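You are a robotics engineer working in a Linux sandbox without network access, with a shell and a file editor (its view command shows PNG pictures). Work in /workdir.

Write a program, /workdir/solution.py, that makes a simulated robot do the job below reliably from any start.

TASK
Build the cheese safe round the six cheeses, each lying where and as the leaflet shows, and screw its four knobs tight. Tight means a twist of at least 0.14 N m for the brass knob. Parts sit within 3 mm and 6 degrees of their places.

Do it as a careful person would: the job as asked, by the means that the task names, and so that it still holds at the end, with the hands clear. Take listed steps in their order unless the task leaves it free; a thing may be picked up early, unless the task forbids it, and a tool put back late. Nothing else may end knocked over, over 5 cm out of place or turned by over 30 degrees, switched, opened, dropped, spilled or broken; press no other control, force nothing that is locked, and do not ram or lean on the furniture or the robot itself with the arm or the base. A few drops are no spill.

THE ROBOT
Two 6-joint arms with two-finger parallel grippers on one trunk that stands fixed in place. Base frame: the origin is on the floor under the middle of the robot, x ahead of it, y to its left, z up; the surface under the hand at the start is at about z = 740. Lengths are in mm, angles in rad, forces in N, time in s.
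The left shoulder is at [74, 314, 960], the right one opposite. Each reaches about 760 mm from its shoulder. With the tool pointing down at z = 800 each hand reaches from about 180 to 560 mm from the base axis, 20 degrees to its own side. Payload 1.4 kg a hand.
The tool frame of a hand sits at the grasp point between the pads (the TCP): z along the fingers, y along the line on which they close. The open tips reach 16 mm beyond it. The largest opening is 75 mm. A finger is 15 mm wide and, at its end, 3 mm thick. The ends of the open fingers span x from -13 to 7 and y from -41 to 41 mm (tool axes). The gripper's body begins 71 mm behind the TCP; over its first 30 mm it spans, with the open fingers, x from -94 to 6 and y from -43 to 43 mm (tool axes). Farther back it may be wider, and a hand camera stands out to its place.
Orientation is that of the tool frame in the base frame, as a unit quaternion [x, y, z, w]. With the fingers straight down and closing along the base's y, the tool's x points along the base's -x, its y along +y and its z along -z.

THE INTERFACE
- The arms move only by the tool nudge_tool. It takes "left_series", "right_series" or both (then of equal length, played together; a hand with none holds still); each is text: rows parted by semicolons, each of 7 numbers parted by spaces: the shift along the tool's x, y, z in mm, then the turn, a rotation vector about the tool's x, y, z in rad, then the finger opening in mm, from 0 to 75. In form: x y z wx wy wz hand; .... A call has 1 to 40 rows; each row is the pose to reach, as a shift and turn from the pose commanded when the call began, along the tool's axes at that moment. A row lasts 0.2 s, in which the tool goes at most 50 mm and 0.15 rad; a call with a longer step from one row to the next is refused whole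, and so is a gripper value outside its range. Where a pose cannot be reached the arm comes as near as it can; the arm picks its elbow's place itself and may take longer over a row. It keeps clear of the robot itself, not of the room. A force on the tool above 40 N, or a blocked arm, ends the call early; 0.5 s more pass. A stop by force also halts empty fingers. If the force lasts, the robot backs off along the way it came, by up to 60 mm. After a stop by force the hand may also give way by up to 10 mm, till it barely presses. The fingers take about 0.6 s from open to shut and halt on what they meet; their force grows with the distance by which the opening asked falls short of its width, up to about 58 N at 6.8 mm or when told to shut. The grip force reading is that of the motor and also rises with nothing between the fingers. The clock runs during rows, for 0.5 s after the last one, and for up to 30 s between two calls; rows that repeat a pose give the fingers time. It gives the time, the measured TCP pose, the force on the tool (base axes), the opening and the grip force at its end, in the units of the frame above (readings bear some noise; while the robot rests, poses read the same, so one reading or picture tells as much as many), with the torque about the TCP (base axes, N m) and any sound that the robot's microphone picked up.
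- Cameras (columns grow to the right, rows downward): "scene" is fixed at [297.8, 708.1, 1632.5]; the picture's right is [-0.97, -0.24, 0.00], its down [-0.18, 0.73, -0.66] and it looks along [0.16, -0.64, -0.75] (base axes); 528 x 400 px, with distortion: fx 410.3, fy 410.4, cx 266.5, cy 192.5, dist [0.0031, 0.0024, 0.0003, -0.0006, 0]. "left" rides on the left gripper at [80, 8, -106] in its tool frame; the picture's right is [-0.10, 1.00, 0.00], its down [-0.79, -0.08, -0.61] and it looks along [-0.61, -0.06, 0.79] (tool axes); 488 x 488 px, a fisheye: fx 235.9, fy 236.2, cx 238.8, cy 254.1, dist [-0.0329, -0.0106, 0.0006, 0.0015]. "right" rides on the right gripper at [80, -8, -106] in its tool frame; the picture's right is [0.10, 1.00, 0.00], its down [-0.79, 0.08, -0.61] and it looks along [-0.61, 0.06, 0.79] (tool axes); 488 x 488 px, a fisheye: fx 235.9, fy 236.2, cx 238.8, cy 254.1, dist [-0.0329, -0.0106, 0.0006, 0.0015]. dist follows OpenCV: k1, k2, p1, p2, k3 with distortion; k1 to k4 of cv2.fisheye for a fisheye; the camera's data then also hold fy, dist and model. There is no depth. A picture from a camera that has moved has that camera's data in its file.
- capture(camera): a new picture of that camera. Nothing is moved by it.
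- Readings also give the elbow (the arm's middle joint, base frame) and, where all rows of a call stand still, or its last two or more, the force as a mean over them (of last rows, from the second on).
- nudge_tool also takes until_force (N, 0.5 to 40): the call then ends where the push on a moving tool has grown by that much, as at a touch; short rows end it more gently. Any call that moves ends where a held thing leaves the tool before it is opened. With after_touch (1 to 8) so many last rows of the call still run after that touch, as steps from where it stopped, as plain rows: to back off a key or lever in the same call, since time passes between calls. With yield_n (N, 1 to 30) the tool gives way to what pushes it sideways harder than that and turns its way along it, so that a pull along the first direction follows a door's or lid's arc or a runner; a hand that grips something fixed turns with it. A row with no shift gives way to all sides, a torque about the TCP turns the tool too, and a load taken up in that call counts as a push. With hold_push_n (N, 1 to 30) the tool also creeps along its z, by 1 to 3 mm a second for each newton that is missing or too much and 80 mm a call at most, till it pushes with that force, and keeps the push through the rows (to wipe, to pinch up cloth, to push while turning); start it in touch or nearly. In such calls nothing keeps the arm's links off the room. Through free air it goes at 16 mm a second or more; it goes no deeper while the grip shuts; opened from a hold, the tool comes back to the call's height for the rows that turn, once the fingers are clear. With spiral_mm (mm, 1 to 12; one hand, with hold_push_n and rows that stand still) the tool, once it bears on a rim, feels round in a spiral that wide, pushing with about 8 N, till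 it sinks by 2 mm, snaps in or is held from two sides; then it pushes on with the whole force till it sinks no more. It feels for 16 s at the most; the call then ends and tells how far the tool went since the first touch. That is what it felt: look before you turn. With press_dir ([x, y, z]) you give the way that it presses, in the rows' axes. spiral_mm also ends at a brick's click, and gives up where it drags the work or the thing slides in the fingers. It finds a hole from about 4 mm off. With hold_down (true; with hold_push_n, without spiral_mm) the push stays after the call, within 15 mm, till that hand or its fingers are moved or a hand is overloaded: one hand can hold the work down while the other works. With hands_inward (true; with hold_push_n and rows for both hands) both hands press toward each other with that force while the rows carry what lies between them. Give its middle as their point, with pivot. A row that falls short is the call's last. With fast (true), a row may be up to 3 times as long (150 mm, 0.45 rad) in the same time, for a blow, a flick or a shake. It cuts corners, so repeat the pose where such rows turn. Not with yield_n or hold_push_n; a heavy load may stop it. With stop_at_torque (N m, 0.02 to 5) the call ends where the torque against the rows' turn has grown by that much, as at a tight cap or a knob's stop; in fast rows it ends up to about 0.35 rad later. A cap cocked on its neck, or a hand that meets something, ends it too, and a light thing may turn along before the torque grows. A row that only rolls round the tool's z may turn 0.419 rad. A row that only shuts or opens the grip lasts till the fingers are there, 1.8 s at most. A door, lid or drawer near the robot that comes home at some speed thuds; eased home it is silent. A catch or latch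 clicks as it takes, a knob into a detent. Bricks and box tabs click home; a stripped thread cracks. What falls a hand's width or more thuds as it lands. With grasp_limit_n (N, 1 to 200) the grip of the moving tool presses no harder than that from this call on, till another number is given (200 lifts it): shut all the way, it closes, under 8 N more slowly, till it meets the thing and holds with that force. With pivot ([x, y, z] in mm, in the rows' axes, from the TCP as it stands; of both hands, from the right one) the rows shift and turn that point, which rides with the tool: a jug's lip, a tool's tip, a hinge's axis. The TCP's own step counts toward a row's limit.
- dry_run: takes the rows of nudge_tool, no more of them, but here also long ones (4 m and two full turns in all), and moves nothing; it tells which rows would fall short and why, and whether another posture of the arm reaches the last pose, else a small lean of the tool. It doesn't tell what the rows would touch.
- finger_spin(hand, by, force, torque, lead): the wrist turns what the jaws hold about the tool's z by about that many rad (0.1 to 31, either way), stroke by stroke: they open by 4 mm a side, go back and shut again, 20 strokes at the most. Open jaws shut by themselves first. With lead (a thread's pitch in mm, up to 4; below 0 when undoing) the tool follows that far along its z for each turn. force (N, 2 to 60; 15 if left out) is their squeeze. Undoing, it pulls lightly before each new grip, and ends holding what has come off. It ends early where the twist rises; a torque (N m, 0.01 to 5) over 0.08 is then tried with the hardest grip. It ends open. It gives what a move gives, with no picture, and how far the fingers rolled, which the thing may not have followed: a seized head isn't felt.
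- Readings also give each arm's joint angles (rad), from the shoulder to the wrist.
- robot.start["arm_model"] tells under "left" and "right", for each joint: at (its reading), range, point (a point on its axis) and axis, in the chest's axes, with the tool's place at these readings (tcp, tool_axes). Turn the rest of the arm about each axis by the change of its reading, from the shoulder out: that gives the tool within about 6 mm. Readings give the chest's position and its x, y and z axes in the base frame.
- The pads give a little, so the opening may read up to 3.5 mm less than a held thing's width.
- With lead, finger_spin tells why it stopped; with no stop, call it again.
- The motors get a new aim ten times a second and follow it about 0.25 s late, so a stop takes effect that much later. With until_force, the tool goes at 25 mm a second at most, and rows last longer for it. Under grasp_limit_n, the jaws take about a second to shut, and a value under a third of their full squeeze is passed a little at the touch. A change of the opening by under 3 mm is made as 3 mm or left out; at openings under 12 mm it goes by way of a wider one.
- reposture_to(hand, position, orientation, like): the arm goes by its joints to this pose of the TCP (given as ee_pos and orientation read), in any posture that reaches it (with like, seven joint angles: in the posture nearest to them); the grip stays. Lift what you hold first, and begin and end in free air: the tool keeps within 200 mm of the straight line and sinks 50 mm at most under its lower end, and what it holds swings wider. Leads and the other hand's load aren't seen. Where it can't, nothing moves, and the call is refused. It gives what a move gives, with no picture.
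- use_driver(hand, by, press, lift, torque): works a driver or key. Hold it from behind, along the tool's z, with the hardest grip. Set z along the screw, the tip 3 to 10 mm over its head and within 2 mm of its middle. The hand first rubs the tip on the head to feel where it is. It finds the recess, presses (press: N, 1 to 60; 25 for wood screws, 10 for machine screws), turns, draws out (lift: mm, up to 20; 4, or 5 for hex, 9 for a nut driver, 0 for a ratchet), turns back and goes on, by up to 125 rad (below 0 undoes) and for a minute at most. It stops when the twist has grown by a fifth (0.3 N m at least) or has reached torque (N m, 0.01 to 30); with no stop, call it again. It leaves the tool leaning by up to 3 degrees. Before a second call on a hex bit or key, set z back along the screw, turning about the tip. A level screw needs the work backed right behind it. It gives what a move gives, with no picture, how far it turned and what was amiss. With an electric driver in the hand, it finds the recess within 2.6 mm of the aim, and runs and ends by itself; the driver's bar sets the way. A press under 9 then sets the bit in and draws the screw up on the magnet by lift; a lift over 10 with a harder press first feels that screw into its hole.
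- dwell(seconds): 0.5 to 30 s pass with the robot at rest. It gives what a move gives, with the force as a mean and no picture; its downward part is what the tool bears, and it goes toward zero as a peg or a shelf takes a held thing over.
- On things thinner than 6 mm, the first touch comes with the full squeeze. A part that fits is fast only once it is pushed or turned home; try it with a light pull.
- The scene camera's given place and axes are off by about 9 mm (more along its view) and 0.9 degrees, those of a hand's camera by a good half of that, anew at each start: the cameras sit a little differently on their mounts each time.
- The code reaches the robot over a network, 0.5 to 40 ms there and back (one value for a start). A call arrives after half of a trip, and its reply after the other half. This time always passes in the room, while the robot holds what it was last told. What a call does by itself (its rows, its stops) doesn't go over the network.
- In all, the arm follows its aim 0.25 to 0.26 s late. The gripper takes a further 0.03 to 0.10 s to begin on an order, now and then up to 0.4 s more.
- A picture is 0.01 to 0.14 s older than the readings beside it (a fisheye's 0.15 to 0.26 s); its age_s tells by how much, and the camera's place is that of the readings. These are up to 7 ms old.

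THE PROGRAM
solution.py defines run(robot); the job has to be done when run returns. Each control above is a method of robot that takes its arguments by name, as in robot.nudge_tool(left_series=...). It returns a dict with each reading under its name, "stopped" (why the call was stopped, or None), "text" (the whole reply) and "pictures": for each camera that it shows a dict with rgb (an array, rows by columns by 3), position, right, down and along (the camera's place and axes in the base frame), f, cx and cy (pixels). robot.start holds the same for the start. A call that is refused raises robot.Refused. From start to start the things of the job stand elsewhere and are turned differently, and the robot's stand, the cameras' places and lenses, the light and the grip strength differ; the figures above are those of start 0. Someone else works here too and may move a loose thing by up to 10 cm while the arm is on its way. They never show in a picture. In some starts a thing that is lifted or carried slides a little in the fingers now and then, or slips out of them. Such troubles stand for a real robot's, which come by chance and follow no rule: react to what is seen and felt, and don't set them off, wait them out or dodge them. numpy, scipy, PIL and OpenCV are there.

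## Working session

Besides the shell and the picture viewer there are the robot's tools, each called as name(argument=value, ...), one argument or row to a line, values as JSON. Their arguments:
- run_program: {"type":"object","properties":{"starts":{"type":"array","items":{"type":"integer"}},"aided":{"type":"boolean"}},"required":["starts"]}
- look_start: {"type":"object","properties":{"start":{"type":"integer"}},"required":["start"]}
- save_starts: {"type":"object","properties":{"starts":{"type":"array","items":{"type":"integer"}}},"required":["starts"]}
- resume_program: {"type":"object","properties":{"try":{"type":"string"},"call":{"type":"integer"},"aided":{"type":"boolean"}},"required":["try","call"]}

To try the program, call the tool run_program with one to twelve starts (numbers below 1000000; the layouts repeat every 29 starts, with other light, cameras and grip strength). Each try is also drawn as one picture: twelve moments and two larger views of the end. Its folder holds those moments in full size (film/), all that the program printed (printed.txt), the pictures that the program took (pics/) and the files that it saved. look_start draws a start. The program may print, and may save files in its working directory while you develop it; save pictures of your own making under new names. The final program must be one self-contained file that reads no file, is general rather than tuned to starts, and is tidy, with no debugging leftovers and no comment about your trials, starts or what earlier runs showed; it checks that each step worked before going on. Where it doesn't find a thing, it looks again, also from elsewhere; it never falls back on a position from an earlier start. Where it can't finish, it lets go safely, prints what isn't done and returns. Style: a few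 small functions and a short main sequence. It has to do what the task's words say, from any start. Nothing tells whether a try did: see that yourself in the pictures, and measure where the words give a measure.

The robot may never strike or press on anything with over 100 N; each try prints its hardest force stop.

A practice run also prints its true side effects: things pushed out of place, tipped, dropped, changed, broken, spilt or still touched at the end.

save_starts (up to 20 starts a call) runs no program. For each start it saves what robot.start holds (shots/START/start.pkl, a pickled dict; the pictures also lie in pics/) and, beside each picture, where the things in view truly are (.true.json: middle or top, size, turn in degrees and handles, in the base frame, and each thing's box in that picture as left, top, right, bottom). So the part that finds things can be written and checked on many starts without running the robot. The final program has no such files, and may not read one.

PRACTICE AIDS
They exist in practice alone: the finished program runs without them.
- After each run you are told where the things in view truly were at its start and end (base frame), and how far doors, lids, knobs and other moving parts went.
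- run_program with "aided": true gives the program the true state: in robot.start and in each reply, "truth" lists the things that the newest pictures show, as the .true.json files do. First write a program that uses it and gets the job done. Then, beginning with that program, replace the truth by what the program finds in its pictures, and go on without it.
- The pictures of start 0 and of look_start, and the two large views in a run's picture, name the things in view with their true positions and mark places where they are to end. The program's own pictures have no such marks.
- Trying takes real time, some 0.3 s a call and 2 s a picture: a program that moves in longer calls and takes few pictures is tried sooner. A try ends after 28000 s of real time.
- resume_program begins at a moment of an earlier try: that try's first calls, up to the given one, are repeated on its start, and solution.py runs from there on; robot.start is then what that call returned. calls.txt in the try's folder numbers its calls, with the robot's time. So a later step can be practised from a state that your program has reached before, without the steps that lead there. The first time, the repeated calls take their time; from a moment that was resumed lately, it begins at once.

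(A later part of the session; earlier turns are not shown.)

```bash
cd /workdir && diff tmp/src_051/f_plan.py src/f_plan.py | head -60; grep -n "across_frame\|20 \* (abs" src/*.py; wc -l src/*.py
```

```text
107a108,120
> def frame_grasps(half):
>     """Pinches across a bar or stile of a lying panel, with one fingertip on its gauze."""
>     spots = [(x, PANEL_HEIGHT - 6.5, 0) for x in (0, -25, 25)] + [(half - 7, 74, 90)]
>     for (x, z, yaw), half_turn, tilt, turn in itertools.product(spots, (0, 180), range(-30, 41, 10), HALF_TURNS):
>         face = pose((x, 1.5 + 6.5 * abs(np.sin(tilt * DEG)), z), rot(-90 * DEG * EX))
>         tool = face @ pinch((0, 0, 0), yaw + half_turn, tilt) @ pose(-6 * EZ)
>         yield turn @ tool, tool, 13, 2 + (tilt / 20) ** 2 + (x != 0)
> 
> 
> def across_frame(grasp):
>     return np.abs(grasp.held[..., 1, 1]) < 0.5
> 
> 
109c122,123
< EDGE_GRASPS = {kind: Grasps(kind, *map(np.array, zip(*edge_grasps(SHAPES[kind].high[0])))) for kind in PANELS}
---
> EDGE_GRASPS = {kind: Grasps(kind, *map(np.array, zip(*edge_grasps(half), *frame_grasps(half))))
>                for kind in PANELS for half in SHAPES[kind].high[:1]}
139c153
<         return grasps.only((pointing @ up < -0.15) & ((grasps.width == 8) | scoops))
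---
>         return grasps.only((pointing @ up < -0.15) & ((grasps.width == 8) | scoops | across_frame(grasps)))
src/f_plan.py:117:def across_frame(grasp):
src/f_plan.py:153:        return grasps.only((pointing @ up < -0.15) & ((grasps.width == 8) | scoops | across_frame(grasps)))
src/g_job.py:408:    if thing.kind in PANELS and across_frame(grasp):
src/g_job.py:472:    arm.open(arm.width + (7 if parent else 14) + 20 * (abs(arm.pose()[2, 1]) > 0.9))
   155 src/a_math.py
   198 src/b_shapes.py
   357 src/c_belief.py
   303 src/d_find.py
   165 src/e_motion.py
   269 src/f_plan.py
   655 src/g_job.py
   595 src/h_main.py
    17 src/x2.py
    32 src/x3.py
    13 src/x4.py
    33 src/x5.py
    34 src/x7.py
    71 src/x_log.py
  2897 total
```

```bash
cd /workdir && cp tmp/src_051/f_plan.py src/ && cat src/g_job.py
```

```text
# ---------------------------------------------------------------- the work place

THREAD = 6.0  # how high a knob sits on its stud before it is turned
PLACES = {  # in the base's frame, in the leaflet's order
    "pyramid": [flat(0, 0, BASE_TOP)], "white": [flat(-52, 0, BASE_TOP)], "yellow": [flat(52, 0, BASE_TOP)],
    "shelf": [flat(0, 0, BASE_TOP)], "heart": [flat(-52, 0, BASE_TOP + SHELF_TOP)],
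    "log": [flat(0, 0, BASE_TOP + SHELF_TOP)], "square": [flat(52, 0, BASE_TOP + SHELF_TOP)],
    "post": [flat(*corner, BASE_TOP, k * np.pi / 2) for k, corner in enumerate(CORNERS)],
    "short": [flat(x, 0, BASE_TOP, np.pi / 2) for x in (-100, 100)], "long": [flat(0, y, BASE_TOP) for y in (-75, 75)],
    "roof": [flat(0, 0, BASE_TOP + POST_HEIGHT)],
    "knob": [flat(*corner, BASE_TOP + POST_HEIGHT + ROOF_THICK + THREAD) for corner in CORNERS]}


class Job:
    """The arms, the things, the room round them, and how far the work has come."""

    def __init__(self, robot):
        self.belief = Belief()
        self.arms = self.left, self.right = [Arm(robot, self.belief, hand) for hand in SIDE]
        kinds = ("base", "roof", "shelf", "post rack", "panel rack", *CHEESES) + ("knob", "post") * 4 + PANELS * 2
        self.things = self.belief.things = [Frame(self.belief, kind) for kind in kinds]
        self.base, self.roof, self.shelf, post_rack, self.rack = self.things[:5]
        for post, x in zip(self.all("post"), POST_SLOTS):
            post.put(post_rack, flat(x, 0, POST_RACK_TOP), spread(0.5, 0.5, 0.5, 0.7, 0.7, 2))
        for panel, y in zip(self.all("short") + self.all("long"), PANEL_SLOTS):
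            panel.put(self.rack, flat(0, y, 6), spread(1, 0.5, 0.5, 1, 0.2, 0.3))
        self.slots = {t: [(t.parent, t.local())] for t in self.things if t.parent}
        self.table = self.fixed = self.site = self.rack_home = None
        self.unchecked, self.checks, self.askew, self.tight = set(), Counter(), set(), set()

    def all(self, *kinds):
        return [t for t in self.things if t.kind in kinds]

    def on_table(self):
        return [t for t in self.things if t.known and t.parent is None]

    def standing(self):
        return [t for t in self.belief.bodies() if t.parent not in self.arms]

    def missing(self):
        return [t for t in self.things if not t.known]

    def fallen(self):
        """The parts that have come to lie on their sides or on something, the uppermost first."""
        return sorted((t for t in self.on_table() if t.kind in PLACES
                       and (t.tilt() > UPRIGHT or t.pose()[2, 3] + t.shape.low[2] > TABLE + 3)), key=lambda t: -t.top())

    def map_room(self, table):
        """Notes where the table is, and keeps the hands off the leaflet, the wall and the robot's shoulders."""
        x, y = np.moveaxis(GRID, 2, 0)
        tall = (~table & (x > np.percentile(x[table], 35))) | (np.hypot(x - 65, np.abs(y) - 300) < 66)
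        self.table = self.belief.table = table
        self.fixed = np.int16(np.kron(np.where(tall, 1100, TABLE), np.ones((int(CELL),) * 2)))

    def terrain(self, *without, built=False):
        """The room without some things; if asked, with the safe as it will stand once it is built."""
        bodies = [(t.shape, t.pose()) for t in self.standing() if t not in without]
        return Terrain(self.fixed, bodies + [(self.roof.shape, self.site @ PLACES["roof"][0])] * built)

    def go(self, arm, T):
        arm.follow(route(arm, T, self.terrain()))
        note("  LAG", arm.lag()) if np.linalg.norm(arm.lag()) > 7 else 0
        arm.check_lag()

    def park(self, arm):
        if gap(arm.pose(), parking(arm))[0] > 30:
            self.go(arm, parking(arm))

    def make_way(self, arm):
        self.park(self.right if arm is self.left else self.left)

    def catch_up(self):
        """Sets the arms' models back to the present after work on older pictures."""
        for arm in self.arms:
            arm.read(arm.reply)


def parking(arm):
    return pose((300, 500 * arm.side, 1010), tool_frame(0.5 * arm.side, 0.2))


# ---------------------------------------------------------------- looking

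VIEWS = (((420, 60, 1070), -9, 30, 0), ((400, 170, 1020), -50, 25, 10), ((340, 60, 990), 14, 8, -8),
         ((330, 330, 1010), 6, 10, 0), ((440, 380, 1010), -6, 32, 0), ((390, 430, 1000), -75, 15, 20))
SPOTS = [(x, y, TABLE) for x in (270, 480, 680) for y in (-100, 150, -350, 400)]


def sweep(arm, T):
    """Goes to a pose high over the table."""
    arm.follow(np.linspace(ik(arm.side, arm.aim), arm.joints_for(T), 20))


def overview(arm):
    for (x, y, z), yaw, tilt, lean in VIEWS:
        frame = tool_frame(yaw * arm.side * DEG, tilt * DEG, lean * arm.side * DEG)
        sweep(arm, pose((x, y * arm.side - 40, z), frame))
        yield arm.look()
    sweep(arm, parking(arm))


def calibrate(job, pictures):
    """Learns the errors of one arm and its camera from how its pictures show the fingers and the base."""
    parts = pictures[0].arm.parts
    best_fit(pictures[0].recall(), parts, 12, 0.8)
    for picture in pictures:
        find([job.base], [picture], 0.5, sigma=lying(30, 8))
        if job.base.known:
            return [best_fit(picture.recall(), parts + [job.base], 8) for picture in pictures]
    raise Hopeless("the base is nowhere to be seen")


def survey(job):
    """Photographs the table with both hands, calibrates them on the base, and finds the things."""
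    sweep(job.left, parking(job.left))
    right, left = list(overview(job.right)), list(overview(job.left))
    calibrate(job, right)
    calibrate(job, left)
    for picture in right:
        best_fit(picture.recall(), [job.base], 8)
    for least, *kinds in (0.5, "roof", "shelf"), (0.5, "post rack"), (0.5, "panel rack"), (0.62, *SMALL), (0.55, *SMALL):
        find([t for t in job.missing() if t.kind in kinds], right + left, least)
    job.map_room(Overhead(right + left).table_top(job.on_table()))
    job.site = job.base.pose()
    job.catch_up()
    note("MISSING", [t.kind for t in job.missing()])


def view(job, spot, count, far):
    """Moves the handier arm to look at a spot from several sides, and gives a picture from each."""
    tools = np.array([pose(spot, tool_frame(yaw * DEG, tilt * DEG)) @ pose((-24, 0, -far - more))
                      for yaw in range(0, 360, 20) for tilt in range(-15, 46, 15) for more in (0, 60)])
    terrain, eyes = job.terrain(), tools[:, :3] @ (80, 0, -106, 1)
    slant = np.abs(np.linalg.norm(unit(eyes - spot)[:, :2], axis=1) - 0.5) + (eyes[:, 0] < TRUNK[1, 0] + 10)
    blind = np.exp(-terrain.clearance(np.linspace(eyes, spot + 15 * EZ, 40, axis=1)[:, :34]) / 8)
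    poor = 2 * slant + 5 * blind + np.resize((0, 2.5), len(tools))
    costs = {arm: awkwardness(arm, tools, 75, 0, terrain) + poor + 3 * bool(arm.held) for arm in job.arms}
    arm, cost = min(costs.items(), key=lambda option: option[1].min())
    job.make_way(arm)
    for _ in range(count):
        if np.isfinite(cost.min()):
            job.go(arm, tools[cost.argmin()])
            cost += 2 * np.exp(-np.sum((eyes - eyes[cost.argmin()]) ** 2, 1) / 150 ** 2)
            yield arm.look()


def seats(job, thing):
    """Where a thing belongs, as pairs of what it stands in and its pose there."""
    options = job.slots.get(thing, []) + [(job.base, T) for T in PLACES.get(thing.kind, [])]
    return [(parent, T) for parent, T in options if parent.known]


def adopt(job, thing):
    """Notes what a found thing stands on, if it is upright on the table, in its slot or about in its place."""
    for parent, seat in seats(job, thing) + [(None, flat(*thing.pose()[:2, 3], TABLE - thing.shape.low[2]))]:
        T = inv(parent.pose()) @ thing.pose() if parent else thing.pose()
        x, y, z = apply(inv(seat), T[:3, 3])
        lean = np.clip(T[2, 1], -0.13, 0.13) * (parent is job.rack)  # as far as a slot allows
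        near = abs(x) < (30 if thing.kind in PANELS else 10) and abs(y) < 10 and -10 < z < 4
        if near and thing.tilt() < UPRIGHT + abs(lean) / 2:
            spot = seat if parent is job.base and thing.kind in PANELS else T  # the posts hide a panel's ends
            local = flat(*spot[:2, 3], seat[2, 3], yaw_of(T)) @ pose(R=rot(lean * EX))
            return thing.put(parent, local, lying(1, 1.5))


def look_for(job, thing, spot, close):
    """Looks for a thing round a spot, from afar or from close by, and tells whether it was found."""
    def guesses(overhead, thing, count):
        former = [thing.pose()] * close + thing.trail + [parent.pose() @ T for parent, T in seats(job, thing)]
        far = np.where(job.table, np.linalg.norm(GRID - spot[:2], axis=2), np.inf)
        if thing.kind in PANELS:
            new = panel_guesses(thing, pictures, spot)
        elif thing.trail and thing.kind in PLACES:
            new = overhead.anywhere(thing, 4 if thing.kind == "knob" else 3, far < (60 if close else 280))
            if not close and np.allclose(spot[:2], thing.trail[-1][:2, 3]):  # it may lie on something of its own colour
                count, reach = (90, 85) if thing.kind in SMALL else (20, 200)
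                new += overhead.anywhere(thing, count, (overhead.ground > TABLE) * np.exp(-(far / reach) ** 2))
        else:
            new = overhead.standing(thing, count)
        return new + [Guess(T, spread(3, 3, 2, 3, 3, 4), 0.03) for T in former]
    pictures, far = [], 85 + np.ptp(thing.shape.box, axis=0).max() / 2 if close else 217
    jostled = [t for t in job.all(*PANELS) if t.parent is job.rack and job.rack.known and thing.kind in PANELS]
    for panel in jostled:
        panel.loosen(spread(2, 0, 0, 3, 0, 0))
    for picture in view(job, spot, 5 if close and thing.kind == "log" else 2 + (close or thing.kind in PANELS), far):
        fit(picture, picture.arm.parts + jostled + [t for t in job.on_table() if t is not thing])
        pictures.append(picture)
    checkpoint(job, "look#")
    find([thing], pictures, 0.5 if close else 0.35, guesses)
    snap(pictures[-1].recall(), [thing] * thing.known + pictures[-1].arm.parts) if pictures else 0
    job.catch_up()
    note("SEARCH", thing.kind, np.round(spot), "close" * close, *[brief(thing.pose()), thing.tilt() / DEG] * thing.known)
    return thing.known


def search(job, thing):
    """Looks for a missing thing: where it was last, and then all over the table."""
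    last = [np.append(T[:2, 3], heights(job.standing())[cells(T[:3, 3])]) for T in thing.trail[::-1]]
    others = sorted(np.array(SPOTS), key=lambda spot: np.linalg.norm(spot - (last + SPOTS)[0]))
    for spot in last + others + last:
        if look_for(job, thing, spot, False) and look_for(job, thing, thing.middle(), True):
            return adopt(job, thing)
    raise Hopeless("the %s is nowhere to be seen" % thing.kind)


def match_up(picture, thing, *others, enough=0.68):
    """Fits things to a picture, allowing that the first has shifted; tells how well it and its riders matched."""
    arm, belief, group = picture.arm, thing.belief, thing.with_riders()
    loose = thing.parent if thing.kind in LIFT and isinstance(thing.parent, Frame) else thing
    sigma, jolts = lying(6, 4), np.random.default_rng(0).normal(size=(7, 6)) * np.c_[[0, 1, 1, 1, 2, 2, 2]]
    if thing is arm.held:
        swing, sink = np.r_[0 * EY, EY], np.r_[-(arm.pose() @ PADS)[2, :3], 0 * EY]
        sigma = spread(4, 0.3, 4, 0.5, 5, 0.5)
        jolts = [k * swing for k in (0, 1.5, -1.5, 3, -3, 5, -5)] + [k * sink for k in (2, 4, 6)]
    hidden = edges_in_view(picture, group) < (40 if thing.kind in PANELS else 15)
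    tries = 1 if group[1:] else 11 if thing is arm.held and thing.kind in LIFT else 4  # before a fair match will do
    mean, cov, results = belief.mean, belief.cov, []
    for jolt in (None, *jolts):
        belief.mean, belief.cov, start = mean, cov, 0 * mean
        if results:
            loose.loosen(sigma * np.maximum(1, np.abs(jolt)))
            belief.loosen(arm.slack, 2 * arm.SLACK * (thing is not arm.held))
            start[loose.index] = jolt * sigma
        scores = fit(picture, [thing, *others], 9 if results else 7, jolt=start)
        match = 0.5 if hidden else overall([scores[t] for t in group if t in scores])
        results.append((match - 0.08 * bool(results), belief.mean, belief.cov, len(results), scores))
        if hidden or max(result[0] for result in results) > min(enough, 1 if len(results) < tries else 0.52):
            break
    match, belief.mean, belief.cov, width, scores = max(results, key=lambda result: result[0])
    if match < 0.3:
        belief.mean, belief.cov = mean, cov
    note("  see", arm.hand, "%.2f:" % match, *["%s %.2f/%d" % (t.kind, *v) for t, v in scores.items()], "WIDE%d %.2f" % (width, results[0][0]) if width else "", "HIDDEN" * bool(hidden))
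    return match


def observe(arm, thing, *others):
    picture = arm.look()
    match = match_up(picture, thing, *others, *arm.parts)
    snap(picture, [thing, *others, *arm.parts])
    return match


def give_up_on(thing):
    thing.lose()
    raise Trouble("the %s is not where it should be" % thing.kind)


def glance(job, picture):
    """Notices if something nearby, which the picture should show well, has gone from its place."""
    belief, eye = job.belief, picture.arm.camera.pose()[:3, 3]
    for thing in job.on_table():
        group = thing.with_riders()
        if not thing.losses and np.linalg.norm(thing.middle() - eye) < 330 and edges_in_view(picture, group) > 25:
            saved = belief.mean, belief.cov
            thing.loosen(lying(2, 2))
            match = overall(fit(picture, group).values())
            belief.mean, belief.cov = saved
            note("  glance", thing.kind, match, edges_in_view(picture, group)) if match < 0.4 else 0
            if match < 0.2:
                give_up_on(thing)


# ---------------------------------------------------------------- choosing how to move a thing

Move = namedtuple("Move", "cost arm grasp goal")
DETOUR = 9.0  # what it costs to set a thing down on the way and take it anew


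def alike(kind, T):
    """All poses in which a thing looks the same as in this one."""
    n = TURNS.get(kind, 2)
    return np.array([T @ flat(0, 0, 0, 2 * np.pi * k / n) for k in range(n)])


def goals_of(job, kind):
    return np.concatenate([alike(kind, job.site @ place) for place in PLACES[kind]])


def plan_move(job, thing, goals, penalty=0.0, rise=None):
    """The easiest arm, grasp and goal by which to move a thing in one go."""
    terrain, grasps, best = job.terrain(thing), grasps_for(thing), Move(np.inf, None, None, None)
    for arm in job.arms:
        take = grasps.taking(arm, thing.pose(), terrain)
        usable = grasps.only(np.isfinite(take))
        before = take[np.isfinite(take)] + np.reshape(penalty, (-1, 1)) + np.zeros((len(goals), 1))
        bound = before + in_parts(lambda part: usable.leaving(arm, part[:, None], rise=rise), goals)
        for chunk in np.array_split(np.argsort(bound, None), bound.size // 100 + 1):
            k, g = np.unravel_index(chunk, bound.shape) if bound.size else ([], [])
< truncated lines 291-360 >
... for _ in range(3):
        before = thing.pose()
        job.go(arm, retreat(arm, before @ grasp.pick, max(35, thing.top() - (before @ grasp.pick)[2, 3] + 32)))
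        root.loosen(lying(2, 2))
        if thing.kind in PANELS:
            thing.loosen(spread(1.5, 0.3, 0, 2, 0, 0))
        picture = arm.look()
        match = match_up(picture, thing, *[t for t in root.with_riders() if t is not thing], *arm.parts)
        snap(picture, root.with_riders() + arm.parts)
        if match < 0.36:
            give_up_on(min(root, thing, key=lambda t: t.losses))
        if thing.kind == "post" and thing.losses and thing.tilt() < UPRIGHT and (k := grooves_turn(picture, thing)):
            thing.put(thing.parent, thing.local() @ flat(0, 0, 0, k * np.pi / 2), lying(1, 1.5))
            raise Trouble("a post's grooves face another way than it seemed")
        glance(job, picture)
        note("  moved", brief(inv(before) @ thing.pose()))
        if gap(before @ grasp.pick, thing.pose() @ grasp.pick)[0] < 7:
            break


def raise_edge(job, arm, panel, grasp):
    """Raises a lying panel's edge on the lower finger till it lies along the pads, and gives the pose it then has."""
    lean, turn = min(((rotvec((T @ grasp.pick @ inv(grasp.held))[:3, :3]), T) for T in HALF_TURNS), key=lambda o: o[0] @ o[0])
    hinge = pose(2 * panel.shape.middle - grasp.held[:3, 3])
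    poses = np.array([panel.pose() @ turn @ hinge @ pose(R=rot(part * lean)) @ inv(hinge) for part in (1, 0.75, 0.5)])
    raised = poses[np.argmin(awkwardness(arm, poses @ grasp.held, arm.opening, 0, job.terrain(panel)) + (4, 2, 0))]
    note("  under", brief(inv(panel.pose() @ grasp.pick) @ arm.pose()), arm.lag(), "raise", gap(raised, panel.pose() @ turn)[1] / DEG, "of", np.linalg.norm(lean) / DEG)
    snap(arm.look(), [panel])
    arm.line(raised @ grasp.held, 4)
    panel.put(None, raised, np.zeros(6))
    snap(arm.look(), [panel])
    return raised


def pick(job, move, thing):
    """Takes a thing up, and looks how it lies in the hand."""
    if move.arm is None:
        raise Trouble("the %s is out of reach" % thing.kind)
    arm, grasp = move.arm, move.grasp
    note("PICK", thing.kind, move.cost, arm.hand, "tilt", np.arcsin(-(thing.pose() @ grasp.pick)[2, 0]) / DEG, "w", grasp.width, brief(thing.pose())[:2], thing.tilt() / DEG, "->", brief(move.goal), np.arccos(move.goal[2, 2] * .99999) / DEG, np.arcsin(-(move.goal @ grasp.pick)[2, 0]) / DEG)
    job.make_way(arm)
    hover(job, arm, thing, grasp)
    before, racked = thing.pose(), thing.parent is job.rack
    arm.line(before @ grasp.pick)
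    if racked and thing.tilt() > 3 * DEG:
        before, grasp = flat(*before[:3, 3], yaw_of(before)), grasp._replace(pick=grasp.held)
        arm.line(before @ grasp.pick, 4)
    arm.settle(before @ grasp.pick)
    if thing.kind in PANELS and across_frame(grasp):
        arm.sink(1.5)
        snap(arm.look(), [thing])
    elif thing.kind in PANELS and grasp.width > 8:
        before, grasp = raise_edge(job, arm, thing, grasp), grasp._replace(pick=grasp.held, width=8)
    off = inv(arm.pose()) @ before @ grasp.pick
    note("  at grasp", brief(off), "lag", arm.lag())
    arm.grip(FORCE[thing.kind])
    note("  grip", arm.width, arm.reply[arm.hand + "_grip_force"], arm.lag())
    low = arm.pose()
    if not 0.6 * grasp.width - 2 < arm.width < grasp.width + 6:
        arm.blocked.append(low)
        give_up_on(thing)
    slip = twist(np.array([off[0, 3], 0, off[2, 3], 0, rotvec(off[:3, :3])[1], 0]))
    sigma = spread(1.2, 0.5, 0.25, 1, 1.5, 1) if thing.kind in SMALL else spread(1.5, 0.5, 1.5, 1, 2, 1)
    thing.put(arm, slip @ inv(grasp.held), sigma * (3 if thing.tilt() > UPRIGHT else 1), PADS).trail = [before]
    arm.held, arm.held_width = thing, arm.width
    job.askew.discard(thing)
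    arm.line(shifted(low, LIFT.get(thing.kind, 8) * EZ), 6)
    arm.line(retreat(arm, shifted(low, LIFT.get(thing.kind, 8) * EZ), 25))
    if racked and observe(arm, *job.rack.with_riders()) < 0.45 and not arm.has_dropped():
        arm.line(low, 6)
        arm.held, arm.blocked = None, arm.blocked + [low]
        thing.put(job.rack, inv(job.rack.pose()) @ before, spread(3, 0.5, 0.5, 1, 0.2, 0.3))
        raise Trouble("the rack came up with the panel")
    observe(arm, thing)
    note("  in hand", job.belief.mean[thing.index] / spread(1, 1, 1, 1, 1, 1), "lag", arm.lag(), arm.width, arm.reply[arm.hand + "_grip_force"])
    return arm


def holding(arm, goal, height=0.0):
    """The tool pose that holds the thing in the hand at some height over its goal."""
    return shifted(goal, height * EZ) @ inv(arm.held.local())


def has_slid(thing):
    return np.any(np.abs(thing.belief.mean[thing.index]) > spread(4, 4, 4, 4, 4, 4))


def check_hold(job, arm, parent, local):
    """Looks at the held thing, which may have slid in the fingers, and at the place where it is to be set."""
    thing, group = arm.held, parent.with_riders() if parent else []
    if arm.has_dropped():
        raise Trouble("the %s has slipped out of the fingers" % thing.kind)
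    thing.loosen(spread(0.4, 0.1, 0.1 if thing.kind in SMALL else 0.4, 0.1, 0.4, 0.1))
    picture = arm.look()
    match = match_up(picture, thing, *arm.parts)
    if not parent:
        glance(job, picture)
    elif edges_in_view(picture, group) > 30 and match_up(picture, *group) < 0.25:
        snap(picture, [thing, *group, *arm.parts])
        give_up_on(parent)
    snap(picture, [thing, *group, *arm.parts])
    if has_slid(thing):
        tool = holding(arm, parent.pose() @ local if parent else local)
        if np.isinf(awkwardness(arm, tool[None], arm.width + 6, 10, job.terrain())[0]):
            raise Trouble("the %s has slid too far in the fingers" % thing.kind)
    return match


def release(arm, parent, local, sigma):
    """Lets go of a thing that has come to rest about at this pose, draws the hand back and looks at it."""
    thing, arm.held = arm.held, None
    thing.put(parent, local, sigma)
    arm.open(arm.width + (7 if parent else 14) + 20 * (abs(arm.pose()[2, 1]) > 0.9))
    arm.line(retreat(arm, arm.pose(), max(35, thing.top() - arm.pose()[2, 3] + 28)))
    if thing.tilt() > UPRIGHT:
        thing.lose()
    elif observe(arm, thing, *[t for t in (parent.with_riders() if parent else []) if t is not thing]) < 0.3:
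        give_up_on(thing)
    note("  left at", brief(inv(local) @ thing.local()))


def lay(job, arm, parent, local, look=True):
    """Sets the held thing down on the table (no parent) or, with more care, on the base."""
    def goal():
        return parent.pose() @ local if parent else local
    thing, drift = arm.held, np.zeros(3)
    job.go(arm, holding(arm, goal(), DROP.get(thing.kind, 35) + 12 if parent else 30))
    if look:
        check_hold(job, arm, parent, local)
    if thing.kind in LIFT:  # a post or panel may hang higher or lower than it seems
        height, press = (15, 5) if thing.kind in PANELS else (5, 2.5)
        arm.line(holding(arm, local, height + 1), 8)
        arm.settle(holding(arm, local, height), 0.5, 4)
        arm.sink(press)
        note("  down", brief(inv(goal()) @ thing.pose()), "lag", arm.lag())
        return release(arm, None, shifted(local, (thing.pose() - local)[:3, 3] * (1, 1, 0)), lying(3, 2))
    arm.line(holding(arm, goal(), 5), 8)
    if parent:
        arm.settle(holding(arm, goal(), 4))
        check_hold(job, arm, parent, local)
    for allowed in (0.8, 1.1, np.inf):
        arm.settle(holding(arm, shifted(goal(), -0.5 * drift), 2.5), 0.5, 4)
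        note("  over", brief(inv(goal()) @ thing.pose()))
        arm.nudge(-3.8 * EZ, step=2)
        drift = (thing.pose() - goal())[:3, 3] * (1, 1, 0)
        note("  down", brief(inv(goal()) @ thing.pose()), "lag", arm.lag(), "tool", brief(inv(goal()) @ arm.pose()))
        if not parent or np.linalg.norm(drift) < allowed:
            break
        arm.nudge(3.8 * EZ)
    T = inv(goal()) @ thing.pose()
    release(arm, parent, local @ flat(*T[:2, 3], 0, yaw_of(T)), lying(1.2, 2))


def set_aside(job, thing, goals, keep_free=False):
    """Moves a thing to a free spot on the table from which it can go on to one of its goals; rights it if it fell."""
    stops, cost = stopovers(job, thing, goals, keep_free)
    if thing.tilt() > UPRIGHT and thing.kind not in PANELS:
        most = thing.tilt() + (0.1 if thing.kind in SMALL else 0.8)
        stops, cost = tipped(thing, stops, cost, [tipping_axis(thing.pose())], most)
    move = plan_move(job, thing, stops, cost, 30)
    lay(job, pick(job, move, thing), None, move.goal)


def put_down(job, arm):
    """Frees a hand by setting what it holds on the table."""
    thing = arm.held
    rolled = thing.kind == "knob" or thing.kind in SMALL and has_slid(thing)
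    if rolled:  # pictures then tell poorly how it lies between the fingers
        job.belief.reset(thing.index, np.zeros(6))
    hold = inv(thing.local())
    axes = [hold[:3, 1], -hold[:3, 1], tipping_axis(thing.trail[-1])]
    stops, cost = tipped(thing, *stopovers(job, thing, goals_of(job, thing.kind)), axes, 3.1)
    terrain = job.terrain()
    for some in np.array_split(np.argsort(cost + awkwardness(arm, stops @ hold, 0, 30)), len(stops) // 400 + 1):
        total = cost[some] + awkwardness(arm, stops[some] @ hold, arm.width + 14, 30, terrain)
        if np.isfinite(total.min()):
            note("PUT DOWN", thing.kind, brief(stops[some[total.argmin()]]))
            job.make_way(arm)
            lay(job, arm, None, stops[some[total.argmin()]], look=not rolled)
            return thing.lose() if rolled and thing.known else None
    raise Trouble("there is no place to set down the " + thing.kind)


# ---------------------------------------------------------------- getting over troubles

def draw_back(job, arm):
    """Takes a hand up into free air, and notes whether it still holds its thing."""
    if arm.held and not arm.has_dropped():
        arm.grip(FORCE[arm.held.kind])
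    if arm.has_dropped():
        arm.held.lose(-arm.overrun)
        arm.held = None
    if not arm.held and arm.opening == 0:
        arm.open(arm.width + 10)
    terrain, cloud = job.terrain(), hand_cloud(arm.width)
    if arm.held:
        cloud = np.vstack([cloud, apply(arm.held.local(), arm.held.shape.cloud)])
    tools = np.array([shifted(arm.pose(), h * EZ) if arm.held else above(arm.pose(), h) for h in range(0, 141, 10)])
    clear = (terrain.clearance(placed(cloud, tools), 8) > 2) | (arm.reach(tools) < 0.03)
    if clear.argmax() or np.linalg.norm(arm.lag()) > 8:
        arm.line(tools[max(clear.argmax(), 1)], 6)


def drags(job, panel, terrain):
    """Spots on a fallen panel, shifts by which to draw them, and what it would then cost to take the panel.

    A steep panel is drawn upright by its top edge; a lying one till it juts out over an edge, for a finger to get under.
    """
    def level(shift):
        return apply(toppled(panel.shape, shifted(start, shift), ground)[-1], panel.shape.middle)[2]
    start, grasps, ground = panel.pose(), grasps_for(panel), heights([t for t in job.standing() if t is not panel])
    if panel.tilt() < 37 * DEG:
        top = PANEL_HEIGHT * start[:3, 2]
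        yield start[:3, 3] + top + 3 * EZ, np.append(-top[:2], max(PANEL_HEIGHT - 8 - top[2], 0)), 0
    for shift in np.vstack([disc(far, n=12) for far in (15, 30, 45, 60, 80)]) @ np.eye(2, 3):
        way = placed(panel.shape.cloud, np.array([shifted(start, t * shift) for t in (0.4, 0.7, 1)]))
        if abs(start[2, 1]) > 0.9 and terrain.clearance(way, -4).min() and abs(level(shift + 15 * unit(shift)) - level(0)) < 3:
            take = min(grasps.taking(arm, shifted(start, shift), terrain).min() for arm in job.arms)
            yield panel.middle() + 4 * EZ, shift, take + np.linalg.norm(shift) / 40


def plan_drag(job, panel):
    """The arm, the tool pose and the shift that make a fallen panel clearly easier to take, if any do."""
    terrain, best = job.terrain(panel), Move(taking_cost(job, panel) - 5, None, None, None)
    for spot, shift, take in drags(job, panel, terrain) if best.cost > 4 and panel.tilt() > UPRIGHT else ():
        tools = np.array([pose(spot, tool_frame(yaw * DEG, tilt * DEG)) @ pose((-6, 0, -16))
                          for yaw in range(0, 360, 8) for tilt in range(0, 46, 9)])
        uneven = 40 * np.abs(tools[:, :3, 1] @ panel.pose()[:3, 1])
        for arm in job.arms:
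            cost = take + uneven + sum(awkwardness(arm, T, 24, 30, terrain) for T in (tools, shifted(tools, shift))) / 2
            best = min(best, Move(cost.min(), arm, tools[cost.argmin()], shift), key=lambda move: move.cost)
    return best


def drag(job, panel, move):
    """Draws a panel along under the fingertips, after a close look at it."""
    arm, before = move.arm, panel.middle()
    note("DRAG", arm.hand, move.goal, move.cost, panel.tilt() / DEG)
    arm.opening = 24.0
    job.make_way(arm)
    job.go(arm, shifted(move.grasp, 35 * EZ))
    panel.loosen(lying(2, 2))
    if observe(arm, panel) < 0.36:
        give_up_on(panel)
    tool = shifted(move.grasp, panel.middle() - before + 4 * EZ)
    arm.line(tool, 7)
    arm.settle(tool)
    arm.sink(3)
    snap(arm.look(), [panel])
    goal = shifted(arm.pose(), move.goal)
    arm.nudge(move.goal, step=4)
    for _ in range(2):
        arm.nudge(arm.miss(goal)[0] * (0.6, 0.6, 0), step=4)
    note("  dragged", arm.miss(goal)[0], arm.lag(), arm.reply[arm.hand + "_wrist_force"])
    snap(arm.look(), [panel])
    panel.lose(move.goal)
    arm.line(shifted(arm.pose(), 40 * EZ), 6)


def recover(job):
    """Finds what is lost, frees the hands, and sets what has fallen upright on the table."""
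    for _ in range(16):
        if job.missing():
            search(job, job.missing()[0])
        elif job.left.held or job.right.held:
            put_down(job, job.left if job.left.held else job.right)
        elif job.fallen():
            thing = job.fallen()[0]
            if thing.kind in PANELS and (move := plan_drag(job, thing)).arm:
                drag(job, thing, move)
            else:
                make_room(job, thing)
                set_aside(job, thing, goals_of(job, thing.kind))
        else:
            return
    raise Hopeless("a fallen part can't be set upright")


def report(job, trouble):
    """Tells of a trouble, after which all that stands on the base has to be checked again."""
    print("Trouble:", trouble)
    job.unchecked.update(job.things)


def persist(job, step, *args):
    """Carries out a step; after a trouble, puts things right and tries anew."""
    for attempt in range(8):
        try:
            for arm in job.arms if attempt else ():
                draw_back(job, arm)
            recover(job)
            return step(job, *args)
        except (Trouble, job.left.robot.Refused) as trouble:
            note("TROUBLE", trouble)
            report(job, trouble)
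    raise Hopeless("a step failed time and again")
```

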